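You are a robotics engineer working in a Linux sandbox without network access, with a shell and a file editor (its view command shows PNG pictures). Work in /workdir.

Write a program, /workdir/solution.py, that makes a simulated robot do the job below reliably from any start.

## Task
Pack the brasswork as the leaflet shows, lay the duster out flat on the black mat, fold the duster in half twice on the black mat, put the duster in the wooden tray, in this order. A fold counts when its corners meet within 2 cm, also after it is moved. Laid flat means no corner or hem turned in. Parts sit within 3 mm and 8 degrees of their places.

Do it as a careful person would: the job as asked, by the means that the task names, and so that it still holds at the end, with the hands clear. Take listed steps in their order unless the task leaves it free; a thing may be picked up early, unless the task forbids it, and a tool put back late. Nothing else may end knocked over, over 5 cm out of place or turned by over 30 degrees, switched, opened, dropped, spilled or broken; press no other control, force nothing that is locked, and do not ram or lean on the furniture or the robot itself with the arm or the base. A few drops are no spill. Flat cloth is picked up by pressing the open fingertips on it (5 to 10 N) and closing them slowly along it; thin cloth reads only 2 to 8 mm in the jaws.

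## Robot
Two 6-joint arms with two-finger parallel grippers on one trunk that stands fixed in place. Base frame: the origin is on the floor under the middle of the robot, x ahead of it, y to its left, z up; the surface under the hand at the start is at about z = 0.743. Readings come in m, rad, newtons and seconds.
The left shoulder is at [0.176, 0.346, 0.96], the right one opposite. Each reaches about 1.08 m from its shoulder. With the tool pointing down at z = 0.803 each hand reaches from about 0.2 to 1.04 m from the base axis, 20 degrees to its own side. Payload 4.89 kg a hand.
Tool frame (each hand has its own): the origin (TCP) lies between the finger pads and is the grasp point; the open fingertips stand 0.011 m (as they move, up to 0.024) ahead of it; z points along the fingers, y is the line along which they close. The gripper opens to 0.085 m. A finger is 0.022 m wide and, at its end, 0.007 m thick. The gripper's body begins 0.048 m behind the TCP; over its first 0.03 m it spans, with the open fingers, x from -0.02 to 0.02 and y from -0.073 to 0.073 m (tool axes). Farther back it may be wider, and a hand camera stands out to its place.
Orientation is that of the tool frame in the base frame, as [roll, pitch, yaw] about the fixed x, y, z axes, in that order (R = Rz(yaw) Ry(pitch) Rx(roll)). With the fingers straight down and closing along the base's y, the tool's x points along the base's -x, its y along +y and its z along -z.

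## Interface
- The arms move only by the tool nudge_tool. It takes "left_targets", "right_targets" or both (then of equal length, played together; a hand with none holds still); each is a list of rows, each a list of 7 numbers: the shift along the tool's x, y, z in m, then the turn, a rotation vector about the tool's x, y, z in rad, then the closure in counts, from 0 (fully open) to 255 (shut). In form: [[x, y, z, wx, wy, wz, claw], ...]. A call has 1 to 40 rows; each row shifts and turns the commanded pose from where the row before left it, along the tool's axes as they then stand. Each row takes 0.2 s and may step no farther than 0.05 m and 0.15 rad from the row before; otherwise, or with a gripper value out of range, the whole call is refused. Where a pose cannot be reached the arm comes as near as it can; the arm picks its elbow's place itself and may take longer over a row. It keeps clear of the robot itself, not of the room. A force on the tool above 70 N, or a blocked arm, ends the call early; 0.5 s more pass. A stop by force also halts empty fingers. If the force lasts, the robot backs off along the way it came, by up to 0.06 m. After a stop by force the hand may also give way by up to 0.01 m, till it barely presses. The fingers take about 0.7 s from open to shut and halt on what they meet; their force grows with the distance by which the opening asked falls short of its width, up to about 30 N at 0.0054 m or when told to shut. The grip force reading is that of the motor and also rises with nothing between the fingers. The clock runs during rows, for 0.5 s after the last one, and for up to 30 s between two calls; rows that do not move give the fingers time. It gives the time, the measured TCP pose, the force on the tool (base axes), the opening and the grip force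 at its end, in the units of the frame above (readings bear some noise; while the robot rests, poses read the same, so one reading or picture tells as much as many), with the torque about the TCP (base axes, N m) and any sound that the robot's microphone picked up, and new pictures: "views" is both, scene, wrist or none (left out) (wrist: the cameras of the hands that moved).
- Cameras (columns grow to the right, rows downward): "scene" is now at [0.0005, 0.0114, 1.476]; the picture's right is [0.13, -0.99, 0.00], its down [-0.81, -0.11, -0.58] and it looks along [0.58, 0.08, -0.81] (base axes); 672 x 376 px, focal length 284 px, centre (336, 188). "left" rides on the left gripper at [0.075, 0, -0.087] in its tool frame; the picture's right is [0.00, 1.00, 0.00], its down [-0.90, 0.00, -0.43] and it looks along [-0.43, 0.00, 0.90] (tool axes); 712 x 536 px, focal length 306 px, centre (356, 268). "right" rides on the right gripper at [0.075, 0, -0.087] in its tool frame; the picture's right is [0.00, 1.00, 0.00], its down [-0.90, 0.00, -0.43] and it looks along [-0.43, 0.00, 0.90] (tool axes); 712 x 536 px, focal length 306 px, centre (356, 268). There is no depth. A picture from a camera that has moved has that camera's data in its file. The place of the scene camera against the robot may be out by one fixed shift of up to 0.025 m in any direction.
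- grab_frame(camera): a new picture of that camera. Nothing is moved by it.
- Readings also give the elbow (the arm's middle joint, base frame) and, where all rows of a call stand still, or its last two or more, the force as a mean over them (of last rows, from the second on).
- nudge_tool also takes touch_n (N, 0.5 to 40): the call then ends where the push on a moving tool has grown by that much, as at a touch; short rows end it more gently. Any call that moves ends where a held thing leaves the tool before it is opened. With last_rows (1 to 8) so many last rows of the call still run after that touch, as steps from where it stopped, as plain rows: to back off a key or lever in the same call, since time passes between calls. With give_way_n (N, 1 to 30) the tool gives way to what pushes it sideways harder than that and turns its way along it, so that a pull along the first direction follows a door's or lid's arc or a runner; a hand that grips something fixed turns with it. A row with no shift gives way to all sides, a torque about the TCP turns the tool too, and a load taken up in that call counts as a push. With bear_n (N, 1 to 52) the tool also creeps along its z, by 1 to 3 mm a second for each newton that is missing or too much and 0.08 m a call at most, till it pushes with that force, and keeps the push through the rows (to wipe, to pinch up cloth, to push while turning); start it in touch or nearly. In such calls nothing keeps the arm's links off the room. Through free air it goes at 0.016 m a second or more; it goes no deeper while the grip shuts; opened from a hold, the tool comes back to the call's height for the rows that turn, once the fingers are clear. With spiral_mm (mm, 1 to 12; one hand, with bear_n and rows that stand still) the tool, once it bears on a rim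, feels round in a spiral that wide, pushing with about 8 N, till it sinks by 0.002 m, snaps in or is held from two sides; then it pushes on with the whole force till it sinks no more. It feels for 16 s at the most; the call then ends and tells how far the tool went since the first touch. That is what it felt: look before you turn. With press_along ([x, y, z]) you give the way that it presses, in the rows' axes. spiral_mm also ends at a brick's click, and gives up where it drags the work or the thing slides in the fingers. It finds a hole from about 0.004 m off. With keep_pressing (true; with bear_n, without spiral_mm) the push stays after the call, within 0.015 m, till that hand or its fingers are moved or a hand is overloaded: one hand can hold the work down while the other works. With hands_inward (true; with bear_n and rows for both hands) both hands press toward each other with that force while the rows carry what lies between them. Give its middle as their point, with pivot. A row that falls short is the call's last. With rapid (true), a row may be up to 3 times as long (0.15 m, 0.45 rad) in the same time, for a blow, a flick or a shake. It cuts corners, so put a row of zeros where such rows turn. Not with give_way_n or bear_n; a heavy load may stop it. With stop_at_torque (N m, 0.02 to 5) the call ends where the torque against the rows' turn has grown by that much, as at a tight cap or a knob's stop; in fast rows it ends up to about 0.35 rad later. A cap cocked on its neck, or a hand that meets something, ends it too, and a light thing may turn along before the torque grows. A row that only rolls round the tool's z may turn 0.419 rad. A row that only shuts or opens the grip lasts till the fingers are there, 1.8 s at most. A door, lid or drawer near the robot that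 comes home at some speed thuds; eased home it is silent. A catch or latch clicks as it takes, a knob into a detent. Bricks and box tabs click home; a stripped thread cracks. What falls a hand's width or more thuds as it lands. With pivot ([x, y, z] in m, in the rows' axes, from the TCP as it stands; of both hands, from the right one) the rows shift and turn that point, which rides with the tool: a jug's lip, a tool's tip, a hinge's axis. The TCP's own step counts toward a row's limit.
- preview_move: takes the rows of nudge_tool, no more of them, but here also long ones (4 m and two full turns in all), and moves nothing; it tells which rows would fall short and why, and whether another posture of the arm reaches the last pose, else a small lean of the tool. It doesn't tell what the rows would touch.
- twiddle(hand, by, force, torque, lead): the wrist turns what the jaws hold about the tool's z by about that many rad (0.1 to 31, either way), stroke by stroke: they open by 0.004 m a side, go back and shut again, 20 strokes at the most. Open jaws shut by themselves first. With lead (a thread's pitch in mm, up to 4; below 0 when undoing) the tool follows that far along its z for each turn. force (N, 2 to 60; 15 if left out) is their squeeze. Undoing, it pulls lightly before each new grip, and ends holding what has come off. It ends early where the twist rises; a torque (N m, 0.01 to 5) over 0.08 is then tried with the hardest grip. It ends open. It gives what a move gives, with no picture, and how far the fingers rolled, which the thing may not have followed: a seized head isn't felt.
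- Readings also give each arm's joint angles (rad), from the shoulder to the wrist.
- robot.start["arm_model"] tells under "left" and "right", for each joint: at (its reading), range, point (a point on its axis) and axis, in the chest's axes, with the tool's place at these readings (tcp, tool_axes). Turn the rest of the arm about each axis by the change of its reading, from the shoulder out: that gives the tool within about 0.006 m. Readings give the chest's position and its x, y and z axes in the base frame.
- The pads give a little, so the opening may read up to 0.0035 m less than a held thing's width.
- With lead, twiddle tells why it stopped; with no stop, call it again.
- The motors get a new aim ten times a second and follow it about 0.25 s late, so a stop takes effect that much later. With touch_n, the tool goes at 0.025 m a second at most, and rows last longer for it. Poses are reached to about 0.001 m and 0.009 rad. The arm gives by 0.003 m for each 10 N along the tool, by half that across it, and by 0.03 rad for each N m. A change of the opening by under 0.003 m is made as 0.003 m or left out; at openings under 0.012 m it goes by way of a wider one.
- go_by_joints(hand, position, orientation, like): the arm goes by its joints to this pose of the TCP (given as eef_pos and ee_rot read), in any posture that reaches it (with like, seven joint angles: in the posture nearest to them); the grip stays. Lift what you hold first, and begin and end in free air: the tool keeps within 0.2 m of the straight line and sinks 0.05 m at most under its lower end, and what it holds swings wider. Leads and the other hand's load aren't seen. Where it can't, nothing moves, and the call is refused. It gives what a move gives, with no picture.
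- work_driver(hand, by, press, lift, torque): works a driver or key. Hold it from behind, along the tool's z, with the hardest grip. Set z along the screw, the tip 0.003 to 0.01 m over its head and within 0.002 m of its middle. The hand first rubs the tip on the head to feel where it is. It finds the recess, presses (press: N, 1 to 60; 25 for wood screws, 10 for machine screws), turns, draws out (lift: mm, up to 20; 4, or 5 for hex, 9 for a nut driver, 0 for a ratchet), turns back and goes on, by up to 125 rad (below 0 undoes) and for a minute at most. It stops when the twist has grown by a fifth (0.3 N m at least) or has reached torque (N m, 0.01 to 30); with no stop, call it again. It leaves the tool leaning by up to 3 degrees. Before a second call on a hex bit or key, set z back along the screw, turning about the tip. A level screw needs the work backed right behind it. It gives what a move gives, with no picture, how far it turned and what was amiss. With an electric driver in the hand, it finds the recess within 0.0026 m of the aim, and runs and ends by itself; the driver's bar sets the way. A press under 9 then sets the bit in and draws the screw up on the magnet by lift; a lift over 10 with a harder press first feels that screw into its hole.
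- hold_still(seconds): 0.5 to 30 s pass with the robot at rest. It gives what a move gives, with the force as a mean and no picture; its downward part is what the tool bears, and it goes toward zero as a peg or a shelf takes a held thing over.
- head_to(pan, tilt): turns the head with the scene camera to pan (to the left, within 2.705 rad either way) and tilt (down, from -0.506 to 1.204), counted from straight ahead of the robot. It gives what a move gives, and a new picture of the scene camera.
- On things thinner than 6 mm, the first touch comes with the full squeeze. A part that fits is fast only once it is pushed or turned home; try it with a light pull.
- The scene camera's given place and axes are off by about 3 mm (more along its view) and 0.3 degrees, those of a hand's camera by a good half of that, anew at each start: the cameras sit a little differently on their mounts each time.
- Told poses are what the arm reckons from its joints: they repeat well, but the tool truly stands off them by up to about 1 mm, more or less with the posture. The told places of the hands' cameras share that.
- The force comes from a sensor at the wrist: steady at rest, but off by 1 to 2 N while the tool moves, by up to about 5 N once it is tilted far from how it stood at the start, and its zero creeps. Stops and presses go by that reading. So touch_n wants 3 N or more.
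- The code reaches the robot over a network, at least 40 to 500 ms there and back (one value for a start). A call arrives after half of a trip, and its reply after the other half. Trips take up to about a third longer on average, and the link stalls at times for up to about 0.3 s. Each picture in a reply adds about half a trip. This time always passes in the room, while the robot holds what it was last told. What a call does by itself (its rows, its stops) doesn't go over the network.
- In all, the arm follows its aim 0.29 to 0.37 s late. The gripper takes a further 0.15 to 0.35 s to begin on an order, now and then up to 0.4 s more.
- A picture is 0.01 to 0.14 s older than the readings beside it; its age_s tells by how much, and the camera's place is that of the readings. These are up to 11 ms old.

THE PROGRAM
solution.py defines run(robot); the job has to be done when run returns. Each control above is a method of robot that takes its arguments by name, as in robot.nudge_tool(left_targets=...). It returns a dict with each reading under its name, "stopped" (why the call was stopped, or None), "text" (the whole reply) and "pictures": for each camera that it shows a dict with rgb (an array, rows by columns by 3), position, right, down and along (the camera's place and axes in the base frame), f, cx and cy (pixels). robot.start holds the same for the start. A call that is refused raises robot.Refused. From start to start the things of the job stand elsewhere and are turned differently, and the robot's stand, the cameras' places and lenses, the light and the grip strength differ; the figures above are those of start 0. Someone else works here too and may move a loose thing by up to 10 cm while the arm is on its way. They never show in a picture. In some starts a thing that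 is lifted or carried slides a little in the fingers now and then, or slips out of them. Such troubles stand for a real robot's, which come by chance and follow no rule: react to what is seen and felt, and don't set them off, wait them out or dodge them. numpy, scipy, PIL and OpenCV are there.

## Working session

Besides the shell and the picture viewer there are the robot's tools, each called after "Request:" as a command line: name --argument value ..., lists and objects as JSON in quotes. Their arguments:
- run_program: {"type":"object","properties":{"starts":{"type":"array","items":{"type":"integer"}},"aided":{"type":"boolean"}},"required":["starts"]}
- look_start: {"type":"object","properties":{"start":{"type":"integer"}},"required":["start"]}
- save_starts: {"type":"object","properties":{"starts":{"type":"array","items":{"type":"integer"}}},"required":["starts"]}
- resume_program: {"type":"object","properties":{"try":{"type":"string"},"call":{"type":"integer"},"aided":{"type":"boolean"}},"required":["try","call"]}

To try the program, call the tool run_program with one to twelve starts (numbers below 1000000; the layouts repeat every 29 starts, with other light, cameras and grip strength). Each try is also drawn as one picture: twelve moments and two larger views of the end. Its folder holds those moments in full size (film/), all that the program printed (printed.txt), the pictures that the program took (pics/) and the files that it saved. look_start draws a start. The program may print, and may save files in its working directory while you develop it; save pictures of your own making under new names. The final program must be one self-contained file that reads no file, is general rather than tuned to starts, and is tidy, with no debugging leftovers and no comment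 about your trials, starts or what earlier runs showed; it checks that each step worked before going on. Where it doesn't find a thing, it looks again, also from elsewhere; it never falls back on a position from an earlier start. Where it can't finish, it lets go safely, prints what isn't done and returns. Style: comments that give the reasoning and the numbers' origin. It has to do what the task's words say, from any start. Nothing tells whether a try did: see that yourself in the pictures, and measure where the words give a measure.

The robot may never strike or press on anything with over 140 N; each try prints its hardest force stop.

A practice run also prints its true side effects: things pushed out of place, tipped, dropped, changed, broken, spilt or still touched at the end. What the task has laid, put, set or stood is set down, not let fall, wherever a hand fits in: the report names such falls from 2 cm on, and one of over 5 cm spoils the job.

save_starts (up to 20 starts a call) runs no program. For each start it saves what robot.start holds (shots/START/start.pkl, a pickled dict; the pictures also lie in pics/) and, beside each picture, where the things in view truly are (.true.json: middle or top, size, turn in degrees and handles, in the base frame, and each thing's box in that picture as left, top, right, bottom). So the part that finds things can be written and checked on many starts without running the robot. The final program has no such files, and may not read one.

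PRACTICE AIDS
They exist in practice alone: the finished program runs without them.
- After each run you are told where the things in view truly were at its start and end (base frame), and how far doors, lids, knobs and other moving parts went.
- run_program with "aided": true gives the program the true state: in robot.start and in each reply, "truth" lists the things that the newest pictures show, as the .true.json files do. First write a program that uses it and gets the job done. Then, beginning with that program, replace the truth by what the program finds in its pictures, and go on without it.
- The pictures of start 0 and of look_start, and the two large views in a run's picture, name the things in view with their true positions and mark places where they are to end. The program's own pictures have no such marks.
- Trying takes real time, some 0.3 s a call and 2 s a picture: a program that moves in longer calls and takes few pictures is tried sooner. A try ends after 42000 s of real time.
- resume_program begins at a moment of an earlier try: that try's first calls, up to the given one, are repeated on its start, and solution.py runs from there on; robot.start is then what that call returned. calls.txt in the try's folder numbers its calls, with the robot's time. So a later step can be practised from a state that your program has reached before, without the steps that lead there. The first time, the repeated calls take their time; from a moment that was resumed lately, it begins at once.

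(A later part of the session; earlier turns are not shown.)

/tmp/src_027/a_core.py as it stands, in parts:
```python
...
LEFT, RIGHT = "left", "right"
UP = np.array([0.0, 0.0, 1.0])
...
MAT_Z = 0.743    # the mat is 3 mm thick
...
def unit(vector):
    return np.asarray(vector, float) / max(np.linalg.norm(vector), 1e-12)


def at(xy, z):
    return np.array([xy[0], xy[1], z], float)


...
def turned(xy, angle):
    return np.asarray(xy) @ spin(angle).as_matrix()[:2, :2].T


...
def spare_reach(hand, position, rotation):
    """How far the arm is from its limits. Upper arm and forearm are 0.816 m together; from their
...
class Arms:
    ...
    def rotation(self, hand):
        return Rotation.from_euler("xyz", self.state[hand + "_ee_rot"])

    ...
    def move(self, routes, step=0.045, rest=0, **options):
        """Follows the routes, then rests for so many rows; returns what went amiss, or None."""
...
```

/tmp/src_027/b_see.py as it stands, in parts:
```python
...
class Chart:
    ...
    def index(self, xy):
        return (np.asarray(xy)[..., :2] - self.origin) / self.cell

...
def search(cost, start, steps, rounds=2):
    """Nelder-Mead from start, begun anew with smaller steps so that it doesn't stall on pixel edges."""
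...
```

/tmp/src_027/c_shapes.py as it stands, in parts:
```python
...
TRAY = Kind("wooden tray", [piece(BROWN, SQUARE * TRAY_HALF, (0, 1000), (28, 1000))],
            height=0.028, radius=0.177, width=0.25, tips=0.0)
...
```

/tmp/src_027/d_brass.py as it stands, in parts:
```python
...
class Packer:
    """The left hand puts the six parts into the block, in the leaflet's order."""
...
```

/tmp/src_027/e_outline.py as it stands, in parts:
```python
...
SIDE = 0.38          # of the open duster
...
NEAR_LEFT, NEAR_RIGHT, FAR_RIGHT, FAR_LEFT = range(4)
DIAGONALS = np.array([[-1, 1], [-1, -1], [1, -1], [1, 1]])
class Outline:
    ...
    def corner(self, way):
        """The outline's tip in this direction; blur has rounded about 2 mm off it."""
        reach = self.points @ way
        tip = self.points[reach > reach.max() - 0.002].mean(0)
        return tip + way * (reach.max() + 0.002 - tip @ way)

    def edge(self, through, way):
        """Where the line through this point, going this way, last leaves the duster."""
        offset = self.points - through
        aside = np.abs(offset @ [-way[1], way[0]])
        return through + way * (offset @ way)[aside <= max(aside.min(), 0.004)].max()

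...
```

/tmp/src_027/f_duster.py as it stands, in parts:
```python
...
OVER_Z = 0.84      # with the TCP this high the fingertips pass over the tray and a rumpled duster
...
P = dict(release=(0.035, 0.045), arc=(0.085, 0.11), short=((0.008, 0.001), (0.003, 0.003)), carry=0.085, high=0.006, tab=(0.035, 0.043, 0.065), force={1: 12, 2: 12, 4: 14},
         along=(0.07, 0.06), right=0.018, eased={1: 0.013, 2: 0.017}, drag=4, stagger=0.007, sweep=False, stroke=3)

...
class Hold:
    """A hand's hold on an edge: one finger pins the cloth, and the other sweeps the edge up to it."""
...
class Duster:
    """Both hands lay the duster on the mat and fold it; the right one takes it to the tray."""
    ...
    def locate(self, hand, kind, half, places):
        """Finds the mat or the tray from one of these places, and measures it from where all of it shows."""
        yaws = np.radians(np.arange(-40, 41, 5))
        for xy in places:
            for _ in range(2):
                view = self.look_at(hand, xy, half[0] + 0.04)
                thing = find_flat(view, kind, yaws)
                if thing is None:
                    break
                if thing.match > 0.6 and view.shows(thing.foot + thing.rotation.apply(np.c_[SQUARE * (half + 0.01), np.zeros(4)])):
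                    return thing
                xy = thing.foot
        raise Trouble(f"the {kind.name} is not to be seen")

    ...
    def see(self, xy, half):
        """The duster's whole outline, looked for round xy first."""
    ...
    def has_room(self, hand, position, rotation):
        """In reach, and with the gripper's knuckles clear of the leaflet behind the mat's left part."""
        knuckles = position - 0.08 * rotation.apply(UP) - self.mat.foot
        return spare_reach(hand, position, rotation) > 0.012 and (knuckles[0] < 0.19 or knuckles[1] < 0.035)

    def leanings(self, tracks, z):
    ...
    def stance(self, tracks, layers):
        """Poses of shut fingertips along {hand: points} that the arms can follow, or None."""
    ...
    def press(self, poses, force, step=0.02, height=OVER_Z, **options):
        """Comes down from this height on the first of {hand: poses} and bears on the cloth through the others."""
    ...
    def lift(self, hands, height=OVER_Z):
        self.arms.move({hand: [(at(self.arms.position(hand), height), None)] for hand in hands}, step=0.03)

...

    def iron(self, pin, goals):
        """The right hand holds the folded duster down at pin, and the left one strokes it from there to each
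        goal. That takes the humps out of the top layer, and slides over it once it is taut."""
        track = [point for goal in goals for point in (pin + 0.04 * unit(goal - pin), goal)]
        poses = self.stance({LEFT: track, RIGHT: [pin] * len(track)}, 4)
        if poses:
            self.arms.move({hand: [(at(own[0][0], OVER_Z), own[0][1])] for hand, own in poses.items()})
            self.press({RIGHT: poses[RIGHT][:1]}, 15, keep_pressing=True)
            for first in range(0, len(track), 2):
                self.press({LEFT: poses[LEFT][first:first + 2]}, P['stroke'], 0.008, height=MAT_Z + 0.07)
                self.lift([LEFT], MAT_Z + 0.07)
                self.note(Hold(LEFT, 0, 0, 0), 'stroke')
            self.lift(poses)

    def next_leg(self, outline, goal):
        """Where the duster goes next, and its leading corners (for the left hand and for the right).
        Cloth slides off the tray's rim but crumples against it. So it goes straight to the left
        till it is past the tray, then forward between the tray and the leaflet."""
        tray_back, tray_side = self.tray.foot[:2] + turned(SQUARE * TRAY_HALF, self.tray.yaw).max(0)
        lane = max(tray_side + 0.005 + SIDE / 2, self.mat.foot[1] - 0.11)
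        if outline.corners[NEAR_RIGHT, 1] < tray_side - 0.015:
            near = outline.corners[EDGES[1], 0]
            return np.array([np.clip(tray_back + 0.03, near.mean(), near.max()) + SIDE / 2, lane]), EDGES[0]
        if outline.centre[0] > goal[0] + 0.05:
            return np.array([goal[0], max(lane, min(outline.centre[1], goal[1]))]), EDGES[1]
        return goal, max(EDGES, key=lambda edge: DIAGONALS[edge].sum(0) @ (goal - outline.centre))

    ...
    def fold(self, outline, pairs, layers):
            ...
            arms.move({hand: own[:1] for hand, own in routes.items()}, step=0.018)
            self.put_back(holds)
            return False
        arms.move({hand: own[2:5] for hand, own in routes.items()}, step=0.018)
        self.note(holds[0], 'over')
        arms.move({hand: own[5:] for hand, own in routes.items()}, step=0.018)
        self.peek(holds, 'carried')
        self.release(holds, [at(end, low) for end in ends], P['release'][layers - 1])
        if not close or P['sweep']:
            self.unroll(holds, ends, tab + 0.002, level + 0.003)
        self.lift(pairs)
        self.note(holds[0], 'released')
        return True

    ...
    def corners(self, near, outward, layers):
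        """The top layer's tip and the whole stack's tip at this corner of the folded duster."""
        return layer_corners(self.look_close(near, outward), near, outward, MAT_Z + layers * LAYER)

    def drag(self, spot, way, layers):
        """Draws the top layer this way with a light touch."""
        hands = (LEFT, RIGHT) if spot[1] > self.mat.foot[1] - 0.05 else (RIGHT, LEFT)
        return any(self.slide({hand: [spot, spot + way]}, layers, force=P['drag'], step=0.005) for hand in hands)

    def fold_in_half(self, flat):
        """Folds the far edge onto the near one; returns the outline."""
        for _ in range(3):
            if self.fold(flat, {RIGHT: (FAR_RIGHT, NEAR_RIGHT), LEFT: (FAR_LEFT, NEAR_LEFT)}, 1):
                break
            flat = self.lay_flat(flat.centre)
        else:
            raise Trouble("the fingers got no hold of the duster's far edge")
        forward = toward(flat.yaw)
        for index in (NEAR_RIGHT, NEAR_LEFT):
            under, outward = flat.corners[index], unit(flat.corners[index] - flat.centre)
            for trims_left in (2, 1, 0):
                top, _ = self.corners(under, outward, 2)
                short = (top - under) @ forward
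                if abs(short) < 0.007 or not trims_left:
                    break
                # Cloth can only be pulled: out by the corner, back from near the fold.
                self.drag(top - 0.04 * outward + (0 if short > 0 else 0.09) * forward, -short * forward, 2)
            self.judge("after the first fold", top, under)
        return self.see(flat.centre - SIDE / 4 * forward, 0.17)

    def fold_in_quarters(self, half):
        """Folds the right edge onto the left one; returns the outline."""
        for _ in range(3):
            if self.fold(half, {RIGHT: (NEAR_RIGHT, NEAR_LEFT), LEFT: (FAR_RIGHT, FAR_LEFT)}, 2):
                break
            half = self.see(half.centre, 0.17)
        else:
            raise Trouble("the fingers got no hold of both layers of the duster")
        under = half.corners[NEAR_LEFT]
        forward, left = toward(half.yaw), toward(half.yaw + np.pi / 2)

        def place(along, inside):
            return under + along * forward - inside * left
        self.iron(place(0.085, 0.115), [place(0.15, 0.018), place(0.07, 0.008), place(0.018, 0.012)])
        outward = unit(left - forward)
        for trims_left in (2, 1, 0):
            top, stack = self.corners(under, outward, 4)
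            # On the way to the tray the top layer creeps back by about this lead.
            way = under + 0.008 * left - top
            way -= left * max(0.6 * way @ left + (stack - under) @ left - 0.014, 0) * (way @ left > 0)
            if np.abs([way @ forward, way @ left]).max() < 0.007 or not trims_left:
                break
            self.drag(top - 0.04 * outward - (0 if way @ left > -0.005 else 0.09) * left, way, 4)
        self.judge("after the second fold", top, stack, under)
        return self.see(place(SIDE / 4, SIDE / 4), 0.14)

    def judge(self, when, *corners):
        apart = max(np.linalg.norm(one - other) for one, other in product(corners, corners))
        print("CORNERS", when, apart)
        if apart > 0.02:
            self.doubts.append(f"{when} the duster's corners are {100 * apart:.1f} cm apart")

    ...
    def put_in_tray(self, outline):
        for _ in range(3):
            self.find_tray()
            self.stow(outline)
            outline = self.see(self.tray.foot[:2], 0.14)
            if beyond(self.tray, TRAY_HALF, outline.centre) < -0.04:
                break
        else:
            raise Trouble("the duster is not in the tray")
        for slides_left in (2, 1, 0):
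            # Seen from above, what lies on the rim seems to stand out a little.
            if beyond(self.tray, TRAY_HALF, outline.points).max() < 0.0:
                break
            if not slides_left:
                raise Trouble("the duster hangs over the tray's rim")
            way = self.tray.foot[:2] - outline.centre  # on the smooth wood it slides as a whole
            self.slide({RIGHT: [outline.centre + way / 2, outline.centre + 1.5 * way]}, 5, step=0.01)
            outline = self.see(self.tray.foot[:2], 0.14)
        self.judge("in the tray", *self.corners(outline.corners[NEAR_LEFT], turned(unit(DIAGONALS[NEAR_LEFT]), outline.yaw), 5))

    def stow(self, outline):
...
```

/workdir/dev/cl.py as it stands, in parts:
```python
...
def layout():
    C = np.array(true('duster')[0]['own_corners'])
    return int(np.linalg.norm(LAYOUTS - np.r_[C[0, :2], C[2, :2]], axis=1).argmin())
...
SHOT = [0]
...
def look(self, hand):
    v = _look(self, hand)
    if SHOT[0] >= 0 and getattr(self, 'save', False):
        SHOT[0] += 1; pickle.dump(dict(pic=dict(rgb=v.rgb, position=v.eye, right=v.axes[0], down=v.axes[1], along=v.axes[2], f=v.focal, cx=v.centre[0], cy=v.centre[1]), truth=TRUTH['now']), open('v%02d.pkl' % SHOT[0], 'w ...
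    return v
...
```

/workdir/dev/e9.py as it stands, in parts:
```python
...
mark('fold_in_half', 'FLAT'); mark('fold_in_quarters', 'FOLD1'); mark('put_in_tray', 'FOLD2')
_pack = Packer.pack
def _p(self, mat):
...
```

```bash
cd /workdir && python - <<'EOF'
import re
p='src/f_duster.py'; s=open(p).read()
s=s.replace("eased={1: 0.013, 2: 0.017}","eased={1: 0.013, 2: 0.023}")
s=s.replace("stagger=0.007, sweep=False, stroke=3)","stagger=0.007, stroke=3,\n         pin=(0.085, 0.115), strokes=[((0.08, 0.075), (0.07, 0.008)), ((0.063, 0.082), (0.018, 0.012))])")
s=s.replace("""        if not close or P['sweep']:
""","""        if not close:
""")
s=s.replace('''        """In reach, and with the gripper's knuckles clear of the leaflet behind the mat's left part."""
        knuckles = position - 0.08 * rotation.apply(UP) - self.mat.foot
        return spare_reach(hand, position, rotation) > 0.012 and (knuckles[0] < 0.19 or knuckles[1] < 0.035)
''','''        """In reach, with the gripper's knuckles clear of the leaflet behind the mat's left part, and the
        wrist clear of the wall at the bench's right end."""
        knuckles, wrist = (position - back * rotation.apply(UP) - self.mat.foot for back in (0.08, 0.242))
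        return (spare_reach(hand, position, rotation) > 0.012 and (knuckles[0] < 0.19 or knuckles[1] < 0.035)
                and wrist[1] > -0.52)
''')
a=s.index("    def iron(self"); b=s.index("    def next_leg(")
s=s[:a]+'''    def iron(self, corner, yaw, strokes, layers):
        """The right hand holds the folded duster down, and the left one strokes it toward its open edge.
        That draws the top layer taut, and slides over it once it is. Places count from the near left corner."""
        def place(forward, inside):
            return corner + turned([forward, -inside], yaw)
        track = [place(*point) for stroke in strokes for point in stroke]
        poses = self.stance({LEFT: track, RIGHT: [place(*P['pin'])] * len(track)}, layers)
        if poses:
            self.arms.move({hand: [(at(own[0][0], OVER_Z), own[0][1])] for hand, own in poses.items()})
            self.press({RIGHT: poses[RIGHT][:1]}, 15, keep_pressing=True)
            for first in range(0, len(track), 2):
                self.press({LEFT: poses[LEFT][first:first + 2]}, P['stroke'], 0.008, height=MAT_Z + 0.07)
                self.lift([LEFT], MAT_Z + 0.07)
                self.note(Hold(LEFT, 0, 0, 0), 'stroke')
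            self.lift(poses)

'''+s[b:]
s=s.replace('''        for index in (NEAR_RIGHT, NEAR_LEFT):
            under, outward''','''        for index, expected in ((NEAR_RIGHT, -0.005), (NEAR_LEFT, 0.001)):
            under, outward''')
s=s.replace("short = (top - under) @ forward\n","short = (top - under) @ forward - expected\n")
s=s.replace("* forward, -short * forward, 2)","* forward, -1.3 * short * forward, 2)")
a=s.index("        def place(along, inside):\n            return under"); b=s.index("        for trims_left in (2, 1, 0):\n            top, stack")
s=s[:a]+'''        outward = unit(left - forward)
        self.iron(under, half.yaw, P['strokes'], 4)
        top, stack = self.corners(under, outward, 4)
        if (stack - top) @ left > 0.004:
            self.iron(under, half.yaw, P['strokes'][-1:], 4)
            top, stack = self.corners(under, outward, 4)
'''+s[b:]
s=s.replace('''        for trims_left in (2, 1, 0):
            top, stack = self.corners(under, outward, 4)
''','''        for _ in range(2):
''')
s=s.replace('''.max() < 0.007 or not trims_left:
                break
            self.drag(top - 0.04 * outward - (0 if way @ left > -0.005 else 0.09) * left, way, 4)
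''','''.max() < 0.007:
                break
            self.drag(top - 0.04 * outward - (0 if way @ left > -0.005 else 0.09) * left, way, 4)
            top, stack = self.corners(under, outward, 4)
''')
s=s.replace("return self.see(place(SIDE / 4, SIDE / 4), 0.14)","return self.see(under + SIDE / 4 * (forward - left), 0.14)")
s=s.replace('''        self.judge("in the tray", *self.corners(outline.corners[NEAR_LEFT], turned(unit(DIAGONALS[NEAR_LEFT]), outline.yaw), 5))
''','''        corner, outward = outline.corners[NEAR_LEFT], turned(unit(DIAGONALS[NEAR_LEFT]), outline.yaw)
        top, stack = self.corners(corner, outward, 5)
        if P.get('tray'):
            self.iron(corner, outline.yaw, P['strokes'][-1:], 5)
            top, stack = self.corners(corner, outward, 5)
        self.judge("in the tray", top, stack)
''')
open(p,'w').write(s)
e=open('dev/e9.py').read()
e=e[:e.index('_pack = Packer.pack')]+'''
Packer.pack = lambda self, mat: None
Packer.inspect = lambda self, e: None
def note(self, hold, tag):
    if getattr(self, 'notes', False) and tag in NOTES:
        self.arms.look(hold.hand); corners('note %s %s v%02d' % (hold.hand[0], tag.replace(' ', ''), SHOT[0]))
Duster.note = note; Duster.peek = lambda *a: None
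NOTES = ('released', 'stroke')
_iron = Duster.iron
def _i(self, *a):
    print('IRON'); _iron(self, *a); print('IRONED', {h[0]: np.round(self.arms.rotation(h).apply([0, 0, -1]), 2).tolist() for h in (LEFT, RIGHT)})
Duster.iron = _i
_run = run
@logged
def run(robot):
    n = layout()
    A = PLAN.get(n, 0)
    P.update(VA[A], tray=True)
    print('layout', n, 'A', A)
    _run(robot)
    print('DONE')
VA = [dict(),
      dict(pin=(0.06, 0.13), strokes=[((0.07, 0.09), (0.08, 0.008)), ((0.03, 0.10), (0.02, 0.008))]),
      dict(pin=(0.13, 0.11), strokes=[((0.085, 0.10), (0.07, 0.008)), ((0.035, 0.12), (0.022, 0.008))])]
PLAN = {0: 0, 3: 0, 14: 0, 17: 0, 5: 1, 11: 1, 19: 1, 26: 1, 15: 2, 16: 2, 21: 2, 28: 2}
'''
open('dev/e10.py','w').write(e)
EOF
dev/build.sh dev/cl.py dev/e10.py && for n in 0 11 26; do timeout 300 python dev/mock.py $n 2>&1 | tail -8; grep -E "IRON|Stopped|not done" /tmp/mock/log.txt; done; python -c "print([203+n for n in (0,3,14,17,5,11,19,26,15,16,21,28)], 203%29)"
```

```text
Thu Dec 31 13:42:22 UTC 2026
DONE
t=376.4
IRON
IRONED {'l': [-0.02, 0.56, 0.83], 'r': [-0.4, -0.39, 0.83]}
IRON
IRONED {'l': [-0.49, 0.29, 0.83], 'r': [0.51, 0.25, 0.83]}
not done: pack the brasswork
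DONE
t=372.6
IRON
IRONED {'l': [-0.4, 0.39, 0.83], 'r': [-0.07, -0.56, 0.83]}
IRON
IRONED {'l': [-0.49, 0.28, 0.83], 'r': [0.53, 0.19, 0.83]}
not done: pack the brasswork
REACH left [0.3505 0.2738 0.892 ]
REACH left [0.363  0.2927 0.901 ]
REACH left [0.3754 0.3115 0.91  ]
REACH left [0.3505 0.2738 0.892 ]
REACH left [0.363  0.2927 0.901 ]
REACH left [0.3754 0.3115 0.91  ]
DONE
t=427.2
IRON
IRONED {'l': [0.25, 0.5, 0.83], 'r': [-0.38, -0.42, 0.83]}
IRON
IRONED {'l': [-0.46, 0.32, 0.83], 'r': [0.52, 0.23, 0.83]}
not done: pack the brasswork
[203, 206, 217, 220, 208, 214, 222, 229, 218, 219, 224, 231] 0
```

Request:
run_program --starts '[203,206,217,220,208,214,222,229,218,219,224,231]' --aided true

```text
start 203: the program ran to its end; ended at 379 s after 208 calls; force stops 1, the hardest at 81 N; side effects: none; picture: runs/028_start203/film.png
truly, at the start (base frame, m): engine lamp middle [0.451, 0.706, 0.773], turned -23.0 degrees; safety valve middle [0.416, 0.572, 0.769], turned -5.0 degrees; engine lamp middle [0.548, 0.661, 0.773], turned 61.0 degrees; grease cup middle [0.426, 0.429, 0.758], turned -166.0 degrees; whistle middle [0.419, 0.487, 0.777], turned -14.0 degrees; grease cup middle [0.464, 0.628, 0.758], turned 4.0 degrees; duster middle [0.765, -0.352, 0.742], its own corners [[0.629, -0.112, 0.744], [0.537, -0.466, 0.755], [0.891, -0.583, 0.737], [0.992, -0.216, 0.741]], 100% lying open; black mat top [0.535, 0.1, 0.743], turned 90.0 degrees; brass tray top [0.456, -0.332, 0.745], turned -86.0 degrees; carrying block middle [0.57, 0.495, 0.752], turned -90.0 degrees; wooden tray middle [0.456, -0.332, 0.754], turned -86.0 degrees; leaflet middle [0.862, 0.519, 0.873], turned -81.0 degrees
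truly, at the end (base frame, m): duster middle [0.449, -0.35, 0.751], its own corners [[0.352, -0.273, 0.746], [0.355, -0.259, 0.758], [0.352, -0.264, 0.747], [0.356, -0.275, 0.748]], 25% lying open; brass tray top [0.456, -0.332, 0.745], turned -86.0 degrees; wooden tray middle [0.456, -0.332, 0.754], turned -86.0 degrees

start 206: the program ran to its end; ended at 355 s after 218 calls; force stops 0; side effects: none; picture: runs/028_start206/film.png
truly, at the start (base frame, m): engine lamp middle [0.457, 0.478, 0.773], turned 55.0 degrees; safety valve middle [0.526, 0.327, 0.769], turned -65.0 degrees; engine lamp middle [0.563, 0.392, 0.773], turned -72.0 degrees; grease cup middle [0.466, 0.364, 0.758], turned 162.0 degrees; whistle middle [0.647, 0.521, 0.777], turned 7.0 degrees; grease cup middle [0.553, 0.446, 0.758], turned 82.0 degrees; duster middle [0.901, -0.423, 0.741], its own corners [[0.705, -0.227, 0.744], [0.709, -0.609, 0.741], [1.088, -0.612, 0.741], [1.084, -0.229, 0.741]], 100% lying open; black mat top [0.635, 0.0, 0.743], turned 90.0 degrees; brass tray top [0.559, -0.461, 0.745], turned -85.0 degrees; carrying block middle [0.67, 0.395, 0.752], turned -90.0 degrees; leaflet middle [0.975, 0.382, 0.873], turned -90.0 degrees; wooden tray middle [0.559, -0.461, 0.754], turned -85.0 degrees
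truly, at the end (base frame, m): duster middle [0.563, -0.456, 0.751], its own corners [[0.491, -0.354, 0.746], [0.473, -0.369, 0.753], [0.474, -0.352, 0.746], [0.492, -0.363, 0.747]], 27% lying open; brass tray top [0.559, -0.461, 0.745], turned -85.0 degrees; wooden tray middle [0.559, -0.461, 0.754], turned -85.0 degrees; leaflet middle [0.975, 0.382, 0.873], turned -90.0 degrees

start 217: the program ran to its end; ended at 444 s after 255 calls; force stops 1, the hardest at 82 N; side effects: none; picture: runs/028_start217/film.png
truly, at the start (base frame, m): engine lamp middle [0.443, 0.597, 0.773], turned -74.0 degrees; safety valve middle [0.35, 0.425, 0.769], turned 115.0 degrees; engine lamp middle [0.467, 0.44, 0.773], turned -114.0 degrees; grease cup middle [0.463, 0.505, 0.758], turned 33.0 degrees; whistle middle [0.408, 0.462, 0.777], turned 17.0 degrees; grease cup middle [0.378, 0.51, 0.758], turned -85.0 degrees; duster middle [0.769, -0.293, 0.741], its own corners [[0.556, -0.121, 0.745], [0.594, -0.494, 0.741], [0.971, -0.464, 0.741], [0.932, -0.084, 0.741]], 100% lying open; black mat top [0.535, 0.1, 0.743], turned 90.0 degrees; brass tray top [0.456, -0.325, 0.745], turned -89.0 degrees; wooden tray middle [0.456, -0.325, 0.754], turned -89.0 degrees; carrying block middle [0.57, 0.495, 0.752], turned -90.0 degrees
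truly, at the end (base frame, m): duster middle [0.452, -0.331, 0.751], its own corners [[0.363, -0.246, 0.746], [0.346, -0.256, 0.75], [0.359, -0.236, 0.749], [0.372, -0.245, 0.748]], 27% lying open; brass tray top [0.456, -0.325, 0.745], turned -89.0 degrees; wooden tray middle [0.456, -0.325, 0.754], turned -89.0 degrees

start 220: the program ran to its end; ended at 349 s after 207 calls; force stops 0; side effects: none; picture: runs/028_start220/film.png
truly, at the start (base frame, m): engine lamp middle [0.506, 0.575, 0.773], turned -84.0 degrees; safety valve middle [0.511, 0.47, 0.769], turned 95.0 degrees; engine lamp middle [0.511, 0.661, 0.773], turned 122.0 degrees; grease cup middle [0.443, 0.625, 0.758], turned -28.0 degrees; whistle middle [0.419, 0.416, 0.777], turned -122.0 degrees; grease cup middle [0.424, 0.697, 0.758], turned -6.0 degrees; duster middle [0.817, -0.306, 0.742], its own corners [[0.598, -0.153, 0.744], [0.653, -0.515, 0.741], [1.027, -0.467, 0.741], [0.972, -0.089, 0.741]], 100% lying open; black mat top [0.585, 0.1, 0.743], turned 90.0 degrees; brass tray top [0.508, -0.337, 0.745], turned -86.0 degrees; carrying block middle [0.62, 0.495, 0.752], turned -90.0 degrees; wooden tray middle [0.508, -0.337, 0.754], turned -86.0 degrees
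truly, at the end (base frame, m): duster middle [0.506, -0.344, 0.751], its own corners [[0.407, -0.271, 0.746], [0.411, -0.257, 0.752], [0.405, -0.259, 0.748], [0.412, -0.27, 0.748]], 26% lying open; brass tray top [0.508, -0.337, 0.745], turned -86.0 degrees; wooden tray middle [0.508, -0.337, 0.754], turned -86.0 degrees; leaflet middle [0.933, 0.465, 0.873], turned -96.0 degrees

start 208: the program ran to its end; ended at 371 s after 219 calls; force stops 0; side effects: none; picture: runs/028_start208/film.png
truly, at the start (base frame, m): engine lamp middle [0.476, 0.605, 0.773], turned 166.0 degrees; safety valve middle [0.485, 0.67, 0.769], turned 98.0 degrees; engine lamp middle [0.546, 0.454, 0.773], turned -94.0 degrees; grease cup middle [0.519, 0.519, 0.758], turned 114.0 degrees; whistle middle [0.541, 0.563, 0.777], turned 88.0 degrees; grease cup middle [0.465, 0.459, 0.758], turned 141.0 degrees; duster middle [0.833, -0.337, 0.745], its own corners [[0.63, -0.171, 0.744], [0.649, -0.521, 0.741], [1.027, -0.516, 0.741], [1.006, -0.137, 0.741]], 100% lying open; black mat top [0.635, 0.1, 0.743], turned 90.0 degrees; brass tray top [0.57, -0.32, 0.745], turned -90.0 degrees; carrying block middle [0.67, 0.495, 0.752], turned -90.0 degrees; leaflet middle [0.95, 0.435, 0.873], turned -77.0 degrees; wooden tray middle [0.57, -0.32, 0.754], turned -90.0 degrees
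truly, at the end (base frame, m): duster middle [0.565, -0.319, 0.752], its own corners [[0.483, -0.211, 0.746], [0.483, -0.232, 0.754], [0.484, -0.219, 0.75], [0.485, -0.229, 0.748]], 25% lying open; brass tray top [0.57, -0.32, 0.745], turned -90.0 degrees; wooden tray middle [0.57, -0.32, 0.754], turned -90.0 degrees; leaflet middle [0.95, 0.435, 0.873], turned -77.0 degrees

start 214: the program ran to its end; ended at 407 s after 214 calls; force stops 0; side effects: none; picture: runs/028_start214/film.png
truly, at the start (base frame, m): engine lamp middle [0.53, 0.639, 0.773], turned 37.0 degrees; safety valve middle [0.438, 0.368, 0.769], turned 167.0 degrees; engine lamp middle [0.613, 0.576, 0.773], turned 6.0 degrees; grease cup middle [0.551, 0.468, 0.758], turned 115.0 degrees; whistle middle [0.535, 0.359, 0.777], turned -116.0 degrees; grease cup middle [0.447, 0.5, 0.758], turned -77.0 degrees; duster middle [0.864, -0.415, 0.742], its own corners [[0.739, -0.169, 0.744], [0.632, -0.525, 0.767], [0.979, -0.643, 0.716], [1.097, -0.29, 0.741]], 100% lying open; black mat top [0.635, 0.05, 0.743], turned 90.0 degrees; brass tray top [0.56, -0.388, 0.745], turned -91.0 degrees; carrying block middle [0.67, 0.445, 0.752], turned -90.0 degrees; wooden tray middle [0.56, -0.388, 0.754], turned -91.0 degrees
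truly, at the end (base frame, m): duster middle [0.562, -0.393, 0.751], its own corners [[0.485, -0.3, 0.746], [0.493, -0.296, 0.752], [0.474, -0.287, 0.748], [0.483, -0.301, 0.747]], 26% lying open; brass tray top [0.56, -0.388, 0.745], turned -91.0 degrees; wooden tray middle [0.56, -0.388, 0.754], turned -91.0 degrees; leaflet middle [0.958, 0.415, 0.873], turned -90.0 degrees

start 222: the program ran to its end; ended at 439 s after 215 calls; force stops 0; side effects: none; picture: runs/028_start222/film.png
truly, at the start (base frame, m): engine lamp middle [0.57, 0.479, 0.773], turned 173.0 degrees; safety valve middle [0.466, 0.405, 0.769], turned 52.0 degrees; engine lamp middle [0.53, 0.607, 0.773], turned 13.0 degrees; grease cup middle [0.419, 0.478, 0.758], turned 29.0 degrees; whistle middle [0.56, 0.428, 0.777], turned -68.0 degrees; grease cup middle [0.557, 0.536, 0.758], turned -103.0 degrees; duster middle [0.9, -0.372, 0.741], its own corners [[0.676, -0.209, 0.744], [0.74, -0.586, 0.741], [1.114, -0.53, 0.741], [1.05, -0.153, 0.741]], 100% lying open; black mat top [0.635, 0.05, 0.743], turned 90.0 degrees; brass tray top [0.56, -0.416, 0.745], turned -93.0 degrees; carrying block middle [0.67, 0.445, 0.752], turned -90.0 degrees; leaflet middle [0.938, 0.403, 0.873], turned -75.0 degrees; wooden tray middle [0.56, -0.416, 0.754], turned -93.0 degrees
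truly, at the end (base frame, m): duster middle [0.554, -0.422, 0.751], its own corners [[0.47, -0.329, 0.746], [0.478, -0.325, 0.753], [0.473, -0.317, 0.749], [0.48, -0.332, 0.748]], 26% lying open; brass tray top [0.56, -0.416, 0.745], turned -93.0 degrees; wooden tray middle [0.56, -0.416, 0.754], turned -93.0 degrees; leaflet middle [0.938, 0.403, 0.873], turned -75.0 degrees

start 229: the program ran to its end; ended at 506 s after 240 calls; force stops 0; side effects: none; picture: runs/028_start229/film.png
truly, at the start (base frame, m): engine lamp middle [0.348, 0.651, 0.773], turned 162.0 degrees; safety valve middle [0.332, 0.441, 0.769], turned -143.0 degrees; engine lamp middle [0.34, 0.513, 0.773], turned 178.0 degrees; grease cup middle [0.526, 0.661, 0.758], turned 102.0 degrees; whistle middle [0.32, 0.578, 0.777], turned 64.0 degrees; grease cup middle [0.401, 0.485, 0.758], turned -1.0 degrees; duster middle [0.722, -0.365, 0.742], its own corners [[0.481, -0.262, 0.746], [0.615, -0.583, 0.703], [0.965, -0.47, 0.741], [0.818, -0.118, 0.741]], 100% lying open; black mat top [0.485, 0.1, 0.743], turned 90.0 degrees; brass tray top [0.42, -0.32, 0.745], turned -90.0 degrees; wooden tray middle [0.42, -0.32, 0.754], turned -90.0 degrees
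truly, at the end (base frame, m): duster middle [0.414, -0.332, 0.751], its own corners [[0.326, -0.245, 0.746], [0.322, -0.249, 0.752], [0.325, -0.23, 0.746], [0.319, -0.26, 0.747]], 28% lying open; brass tray top [0.42, -0.32, 0.745], turned -90.0 degrees; wooden tray middle [0.42, -0.32, 0.754], turned -90.0 degrees

start 218: the program ran to its end; ended at 447 s after 242 calls; force stops 1, the hardest at 76 N; side effects: none; picture: runs/028_start218/film.png
truly, at the start (base frame, m): engine lamp middle [0.482, 0.479, 0.773], turned 91.0 degrees; safety valve middle [0.475, 0.422, 0.769], turned -103.0 degrees; engine lamp middle [0.45, 0.649, 0.773], turned -25.0 degrees; grease cup middle [0.415, 0.421, 0.758], turned -158.0 degrees; whistle middle [0.572, 0.619, 0.777], turned -104.0 degrees; grease cup middle [0.493, 0.537, 0.758], turned -82.0 degrees; duster middle [0.813, -0.326, 0.743], its own corners [[0.579, -0.204, 0.748], [0.675, -0.554, 0.741], [1.041, -0.461, 0.741], [0.94, -0.093, 0.741]], 100% lying open; black mat top [0.585, 0.1, 0.743], turned 90.0 degrees; brass tray top [0.508, -0.343, 0.745], turned -93.0 degrees; carrying block middle [0.62, 0.495, 0.752], turned -90.0 degrees; leaflet middle [0.942, 0.432, 0.873], turned -88.0 degrees; wooden tray middle [0.508, -0.343, 0.754], turned -93.0 degrees
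truly, at the end (base frame, m): duster middle [0.503, -0.35, 0.754], its own corners [[0.474, -0.254, 0.746], [0.501, -0.225, 0.751], [0.473, -0.222, 0.746], [0.485, -0.241, 0.746]], 24% lying open; brass tray top [0.508, -0.343, 0.745], turned -93.0 degrees; wooden tray middle [0.508, -0.343, 0.754], turned -93.0 degrees; leaflet middle [0.942, 0.432, 0.873], turned -88.0 degrees

start 219: the program ran to its end; ended at 444 s after 239 calls; force stops 4, the hardest at 95 N; side effects: none; picture: runs/028_start219/film.png
truly, at the start (base frame, m): engine lamp middle [0.495, 0.459, 0.773], turned 120.0 degrees; safety valve middle [0.473, 0.343, 0.769], turned 154.0 degrees; engine lamp middle [0.511, 0.54, 0.773], turned -167.0 degrees; grease cup middle [0.409, 0.321, 0.758], turned 36.0 degrees; whistle middle [0.532, 0.328, 0.777], turned -9.0 degrees; grease cup middle [0.572, 0.553, 0.758], turned 154.0 degrees; duster middle [0.822, -0.441, 0.743], its own corners [[0.702, -0.192, 0.744], [0.59, -0.546, 0.77], [0.934, -0.682, 0.739], [1.058, -0.32, 0.741]], 100% lying open; black mat top [0.585, 0.0, 0.743], turned 90.0 degrees; brass tray top [0.52, -0.42, 0.745], turned -90.0 degrees; carrying block middle [0.62, 0.395, 0.752], turned -90.0 degrees; leaflet middle [0.91, 0.357, 0.873], turned -84.0 degrees; wooden tray middle [0.52, -0.42, 0.754], turned -90.0 degrees
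truly, at the end (base frame, m): duster middle [0.516, -0.407, 0.754], its own corners [[0.456, -0.31, 0.746], [0.487, -0.301, 0.746], [0.47, -0.301, 0.746], [0.467, -0.308, 0.747]], 22% lying open; brass tray top [0.52, -0.42, 0.745], turned -90.0 degrees; wooden tray middle [0.52, -0.42, 0.754], turned -90.0 degrees; leaflet middle [0.91, 0.357, 0.873], turned -84.0 degrees

start 224: the program ran to its end; ended at 423 s after 228 calls; force stops 1, the hardest at 79 N; side effects: none; picture: runs/028_start224/film.png
truly, at the start (base frame, m): engine lamp middle [0.429, 0.492, 0.773], turned 22.0 degrees; safety valve middle [0.36, 0.41, 0.769], turned -86.0 degrees; engine lamp middle [0.46, 0.635, 0.773], turned 5.0 degrees; grease cup middle [0.507, 0.579, 0.758], turned 132.0 degrees; whistle middle [0.397, 0.361, 0.777], turned 83.0 degrees; grease cup middle [0.446, 0.399, 0.758], turned 88.0 degrees; duster middle [0.741, -0.378, 0.744], its own corners [[0.565, -0.169, 0.744], [0.535, -0.535, 0.765], [0.906, -0.585, 0.741], [0.942, -0.206, 0.741]], 100% lying open; black mat top [0.535, 0.05, 0.743], turned 90.0 degrees; brass tray top [0.466, -0.392, 0.745], turned -89.0 degrees; carrying block middle [0.57, 0.445, 0.752], turned -90.0 degrees; leaflet middle [0.897, 0.364, 0.873], turned -94.0 degrees; wooden tray middle [0.466, -0.392, 0.754], turned -89.0 degrees
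truly, at the end (base frame, m): duster middle [0.454, -0.385, 0.755], its own corners [[0.373, -0.321, 0.746], [0.414, -0.274, 0.746], [0.401, -0.278, 0.746], [0.379, -0.307, 0.747]], 21% lying open; brass tray top [0.466, -0.392, 0.745], turned -89.0 degrees; wooden tray middle [0.466, -0.392, 0.754], turned -89.0 degrees; leaflet middle [0.897, 0.364, 0.873], turned -94.0 degrees

start 231: the program ran to its end; ended at 389 s after 219 calls; force stops 4, the hardest at 84 N; side effects: none; picture: runs/028_start231/film.png
truly, at the start (base frame, m): engine lamp middle [0.383, 0.481, 0.773], turned 29.0 degrees; safety valve middle [0.509, 0.411, 0.769], turned -151.0 degrees; engine lamp middle [0.46, 0.559, 0.773], turned 92.0 degrees; grease cup middle [0.421, 0.352, 0.758], turned -20.0 degrees; whistle middle [0.523, 0.509, 0.777], turned -10.0 degrees; grease cup middle [0.446, 0.423, 0.758], turned -33.0 degrees; duster middle [0.82, -0.419, 0.742], its own corners [[0.708, -0.167, 0.744], [0.583, -0.516, 0.769], [0.923, -0.641, 0.702], [1.059, -0.307, 0.741]], 100% lying open; black mat top [0.585, 0.05, 0.743], turned 90.0 degrees; brass tray top [0.519, -0.387, 0.745], turned -92.0 degrees; wooden tray middle [0.519, -0.387, 0.754], turned -92.0 degrees; carrying block middle [0.62, 0.445, 0.752], turned -90.0 degrees
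truly, at the end (base frame, m): duster middle [0.514, -0.382, 0.756], its own corners [[0.467, -0.285, 0.746], [0.499, -0.267, 0.746], [0.488, -0.266, 0.746], [0.473, -0.283, 0.747]], 21% lying open; brass tray top [0.519, -0.387, 0.745], turned -92.0 degrees; wooden tray middle [0.519, -0.387, 0.754], turned -92.0 degrees
```

```bash
cd /workdir && cat > dev/it.py <<'EOF'
import sys,re,numpy as np
g=lambda l:np.array([eval(x) for x in re.findall(r'\[[-\d,]+\]',l)])
f=lambda v:'('+','.join('%d'%x for x in v)+')'
def mx(C): return np.linalg.norm(C[:,None]-C[None],axis=2).max()
for D in sys.argv[1:]:
    L=open(D+'/log.txt').read().split('\n'); print(D[9:],L[0])
    if 'FOLD1' not in L: continue
    i=L.index('FOLD1'); B=g([l for l in L[:i] if l.startswith('DUSTER')][-1]); out=['c2-c1'+f(B[2]-B[1])]
    for l in L[i+1:]:
        if l.startswith('FOLD2'): out.append('\n    TRAY')
        if l.startswith('DUSTER ') and l.split()[1][0]!='[':
            C=g(l); w=l.split(); tag=w[3][:3] if w[1]=='note' else 'C'
            out.append(tag+''.join(f((C[k]-C[0])[:3 if k==1 else 2]) for k in (1,2,3))+('=%.0f'%mx(C) if tag in 'C rel' else ''))
        if l.startswith('SLIDE'): out.append('drag')
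        if l.startswith('IRONED'): out.append(re.sub(r"[' ]|, 0\.\d+\]",'',l[7:]))
        if l.startswith(('TAKE F','FOLD F','STOW F')) or 'limit' in l: out.append('!'+(l[:10] if 'limit' not in l else re.search(r'#\d+',l).group(0)+re.search(r'at \d+ N',l).group(0)))
    print('   ',' '.join(out))
EOF
python dev/it.py runs/028_start{203,206,217,220,208,214,222,229,218,219,224,231}; grep -h "limit" runs/028_start*/log.txt | cut -c1-200
```

```text
start203 layout 0 A 0
    c2-c1(-8,7,2) rel(9,-13,13)(4,0)(2,-3)=20 str(6,21,13)(-1,13)(2,1) str(3,22,12)(-2,13)(2,2) {l:[-0.01,0.57,r:[0.25,-0.5} C(3,21,12)(-2,13)(2,2)=24 drag C(1,17,12)(-2,13)(2,2)=21 
    TRAY C(8,13,12)(2,10)(4,-3)=19 str(4,14,12)(0,9)(5,-3) {l:[-0.48,0.3,r:[0.51,0.23} C(3,14,12)(0,9)(4,-2)=19
start206 layout 3 A 0
    c2-c1(-6,6,1) rel(11,-11,11)(2,-5)(5,-1)=19 str(3,-6,10)(0,-1)(5,-1) str(26,-11,8)(1,1)(5,0) {l:[0.05,0.56,r:[-0.48,-0.3} C(26,-11,9)(1,1)(5,0)=30 str(26,-11,9)(1,1)(5,0) {l:[0.07,0.58,r:[-0.48,-0.3} C(26,-11,9)(1,1)(5,0)=30 drag C(-2,5,8)(-23,13)(-5,6)=26 
    TRAY C(-15,-20,8)(-20,2)(-1,-9)=26 str(-18,-15,7)(-16,1)(1,-10) {l:[-0.49,0.28,r:[0.54,0.14} C(-18,-15,7)(-17,2)(1,-9)=24
start217 layout 14 A 0
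    c2-c1(-7,5,2) rel(2,-12,14)(-4,-2)(4,-5)=19 str(1,-10,10)(-6,-2)(4,-5) str(-12,-10,8)(-10,2)(4,-6) {l:[0.22,0.52,r:[0.02,-0.56} C(-12,-11,8)(-10,2)(4,-6)=18 str(-18,-2,6)(-11,2)(4,-6) {l:[0.0,0.56,r:[-0.41,-0.38} C(-18,-4,4)(-11,2)(4,-6)=22 drag C(-9,6,7)(-2,11)(12,3)=22 
    TRAY !#184at 82 N !TAKE False !STOW False drag C(-12,-8,7)(-4,10)(9,0)=23 str(-18,-10,4)(-4,10)(10,0) {l:[-0.48,0.29,r:[0.49,0.28} C(-17,-10,4)(-4,10)(9,1)=28
start220 layout 17 A 0
    c2-c1(-5,5,1) rel(2,-16,8)(0,-4)(3,-3)=18 str(0,20,7)(1,10)(3,0) str(-5,18,5)(-1,11)(4,0) {l:[-0.03,0.56,r:[0.22,-0.51} C(-4,17,6)(-1,11)(3,1)=18 drag C(-5,11,6)(-3,9)(3,0)=14 
    TRAY C(3,11,7)(0,14)(6,2)=14 str(4,13,6)(-2,12)(5,1) {l:[-0.5,0.26,r:[0.5,0.26} C(4,14,6)(-2,12)(5,1)=16
start208 layout 5 A 1
    c2-c1(-6,3,1) rel(4,-15,13)(1,-5)(6,-5)=20 str(6,-15,12)(0,-5)(6,-5) str(1,-9,8)(0,-4)(6,-5) {l:[-0.03,0.56,r:[-0.26,-0.5} C(0,-9,9)(0,-4)(6,-5)=13 str(0,-9,9)(0,-4)(6,-5) {l:[-0.01,0.59,r:[-0.44,-0.36} C(0,-9,9)(0,-4)(6,-5)=13 drag C(3,4,8)(2,5)(6,-5)=11 
    TRAY C(0,-21,8)(1,-8)(2,-18)=22 str(0,-21,8)(1,-8)(2,-18) {l:[0.29,0.51,r:[-0.55,-0.18} C(0,-21,8)(1,-8)(2,-18)=22
start214 layout 11 A 1
    c2-c1(-7,6,0) rel(11,-12,12)(1,-4)(0,-1)=20 str(3,-14,10)(-2,-5)(0,-1) str(17,-1,8)(-1,3)(-1,-6) {l:[-0.21,0.53,r:[-0.28,-0.49} C(16,-1,8)(-1,3)(-1,-5)=18 str(16,-1,8)(-1,3)(-1,-5) {l:[0.05,0.58,r:[-0.45,-0.34} C(16,-1,8)(-1,3)(-1,-5)=18 drag C(-4,4,8)(-17,5)(-6,-5)=18 
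    TRAY C(-1,2,8)(-11,12)(-2,0)=17 str(9,4,6)(-11,13)(-2,-1) {l:[-0.49,0.28,r:[0.53,0.19} C(8,4,6)(-11,13)(-2,-1)=21
start222 layout 19 A 1
    c2-c1(-2,8,1) rel(3,-17,18)(1,-3)(9,-1)=25 str(0,-18,16)(0,-2)(9,-1) str(-5,-14,10)(-2,-3)(9,-1) {l:[0.03,0.57,r:[-0.45,-0.34} C(-5,-14,10)(-1,-3)(9,-1)=21 str(-5,-14,10)(-1,-3)(9,-1) {l:[0.05,0.58,r:[-0.45,-0.33} C(-5,-14,10)(-1,-3)(9,-1)=21 drag C(-4,1,9)(1,7)(9,0)=15 drag C(-2,8,9)(1,13)(9,0)=16 
    TRAY C(-1,-5,8)(3,10)(9,-3)=16 str(10,4,7)(3,12)(10,-3) {l:[-0.32,0.46,r:[0.54,0.16} C(8,4,7)(3,12)(10,-3)=17
start229 layout 26 A 1
    c2-c1(-7,-5,2) rel(11,-12,12)(5,10)(-6,-11)=24 str(10,-10,8)(4,10)(-6,-11) str(12,-2,7)(3,10)(-6,-11) {l:[0.26,0.5,r:[-0.37,-0.43} C(10,-2,7)(3,10)(-6,-11)=23 str(11,21,5)(1,13)(-7,-11) {l:[0.29,0.48,r:[-0.37,-0.42} C(11,21,5)(1,13)(-7,-11)=37 drag C(2,10,6)(1,13)(-6,-11)=25 
    TRAY C(-1,-3,6)(0,13)(-6,-16)=30 str(-2,-2,6)(-1,15)(-7,-16) {l:[-0.46,0.32,r:[0.51,0.23} C(-4,-4,6)(-1,15)(-7,-15)=31
start218 layout 15 A 2
    c2-c1(-15,10,1) rel(21,1,16)(6,9)(9,1)=26 !#134at 76 N str(35,22,11)(6,15)(9,1) str(61,39,10)(30,42)(29,21) {l:[-0.01,0.56,r:[0.2,-0.53} C(61,40,9)(29,42)(28,21)=73 str(63,36,3)(29,39)(30,24) {l:[-0.31,0.31,r:[0.31,-0.31} C(63,36,4)(29,39)(30,24)=73 drag C(29,49,4)(-7,36)(6,25)=57 drag C(20,48,5)(-8,37)(4,22)=52 
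    TRAY C(6,44,4)(-15,38)(1,19)=45 str(27,29,6)(-1,32)(11,13) {l:[-0.37,0.23,r:[0.39,0.18} C(27,29,5)(-1,32)(11,13)=40
start219 layout 16 A 2
    c2-c1(-8,6,1) rel(16,-15,14)(7,-4)(7,-3)=26 !#124at 83 N !#125at 76 N !#126at 78 N str(16,-15,14)(7,-4)(7,-3) !#129at 95 N str(16,-15,14)(7,-4)(7,-3) {l:[-0.31,0.37,r:[-0.36,-0.44} C(16,-15,14)(7,-4)(7,-3)=26 str(51,27,5)(30,32)(14,9) {l:[-0.36,0.24,r:[0.27,-0.34} C(50,27,5)(30,32)(14,9)=57 drag C(50,27,6)(30,32)(14,9)=57 drag C(49,26,8)(28,32)(13,8)=56 
    TRAY drag C(30,36,5)(14,32)(8,7)=47 str(30,9,0)(14,9)(11,2) {l:[-0.36,0.24,r:[0.41,0.14} C(31,9,0)(14,9)(11,2)=32
start224 layout 21 A 2
    c2-c1(0,6,2) rel(0,-12,11)(0,-4)(1,-5)=16 !#120at 79 N str(32,20,4)(8,12)(3,-2) str(85,31,0)(35,31)(11,9) {l:[0.08,0.56,r:[-0.04,-0.56} C(84,31,0)(35,31)(11,9)=90 str(98,37,0)(48,35)(23,20) {l:[0.12,0.55,r:[-0.04,-0.56} C(98,37,0)(47,35)(23,20)=105 drag C(101,60,0)(51,60)(21,30)=117 
    TRAY drag C(12,70,1)(0,58)(-4,16)=71 str(41,47,0)(27,43)(6,14) {l:[-0.35,0.25,r:[0.41,0.15} C(41,47,0)(28,43)(6,14)=62
start231 layout 28 A 2
    c2-c1(-1,6,2) rel(4,-13,13)(3,-6)(4,-2)=19 !#119at 77 N !#120at 75 N !#121at 79 N str(4,-13,13)(3,-6)(4,-2) !#124at 84 N str(4,-13,13)(3,-6)(4,-2) {l:[-0.22,0.53,r:[-0.18,-0.46} C(4,-13,13)(3,-6)(4,-2)=19 str(31,27,4)(13,22)(9,11) {l:[-0.38,0.21,r:[0.29,-0.33} C(32,30,4)(13,22)(9,11)=44 drag C(16,37,0)(9,21)(9,12)=40 drag C(15,35,0)(9,21)(9,12)=38 
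    TRAY C(10,36,0)(8,27)(4,4)=37 str(32,17,0)(21,18)(6,1) {l:[-0.36,0.24,r:[0.4,0.16} C(32,18,0)(21,19)(6,2)=37
  #45 nudge_tool {'bear_n': 7, 'press_along': [0.29552020666133955, 0.0015215194456321551, 0.9553352774986462]} L[3] [0.3738 0.1537 0.7705] F[-3.0, 0.9, 10.4] gap 0.0112 R[3] [0.7011 0.1488 0.7693] F[
  #184 nudge_tool {'bear_n': 14, 'press_along': [4.336808689942018e-19, -0.07352624342876542, 0.9972932826040964]} R[7] [0.4305 0.1254 0.7692] F[-0.2, -1.8, 4.0] gap 0.0055 t=331.3 STOP: stopped in ro
  #134 nudge_tool  L[18] [0.5304 0.1821 0.8468] F[0.4, 0.0, -0.5] gap 0.0120 R[18] [0.4711 0.1758 0.8381] F[0.2, 0.3, -1.8] gap 0.0116 t=256.3 STOP: stopped in row 12 (right hand): the force on the to
  #124 nudge_tool  L[13] [0.5269 0.0638 0.8551] F[3.3, 1.7, 2.7] gap 0.0112 R[13] [0.4747 0.0617 0.8399] F[-4.5, -0.5, -2.1] gap 0.0120 t=242.6 STOP: stopped in row 11 (left hand): the force on the to
  #125 nudge_tool  R[7] [0.4891 0.0482 0.8424] F[-5.2, -2.2, -1.2] gap 0.0125 t=244.3 STOP: stopped in row 6 (right hand): the force on the tool passed its limit at 76 N (the readings are from after t
  #126 nudge_tool  L[8] [0.5226 0.0477 0.8529] F[-0.5, 0.5, 1.8] gap 0.0045 t=246.3 STOP: stopped in row 7 (left hand): the force on the tool passed its limit at 78 N (the readings are from after the 
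  #129 nudge_tool  L[4] [0.5085 0.0455 0.8266] F[-0.2, 1.5, 3.4] gap 0.0104 t=249.2 STOP: stopped in row 3 (left hand): the force on the tool passed its limit at 95 N (the readings are from after the 
  #120 nudge_tool  L[19] [0.4786 0.1217 0.8461] F[3.8, 1.7, 0.2] gap 0.0112 R[19] [0.4198 0.1237 0.8398] F[-3.2, -2.5, 0.6] gap 0.0115 t=232.7 STOP: stopped in row 14 (left hand): the force on the too
  #119 nudge_tool  L[16] [0.5274 0.1196 0.8495] F[0.5, 3.7, 1.8] gap 0.0112 R[16] [0.4772 0.1156 0.8403] F[0.4, -4.5, -1.7] gap 0.0128 t=217.5 STOP: stopped in row 12 (left hand): the force on the too
  #120 nudge_tool  R[7] [0.4906 0.1008 0.8398] F[0.1, -1.8, -0.9] gap 0.0120 t=219.2 STOP: stopped in row 5 (right hand): the force on the tool passed its limit at 75 N (the readings are from after th
  #121 nudge_tool  L[10] [0.4984 0.1053 0.8204] F[8.9, 1.3, -3.8] gap 0.0108 t=222.0 STOP: stopped in row 10 (left hand): the force on the tool passed its limit at 79 N (the readings are from after th
  #124 nudge_tool  L[3] [0.4797 0.1006 0.8167] F[6.6, -1.6, 0.0] gap 0.0124 t=225.2 STOP: stopped in row 3 (left hand): the force on the tool passed its limit at 84 N (the readings are from after the 
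```

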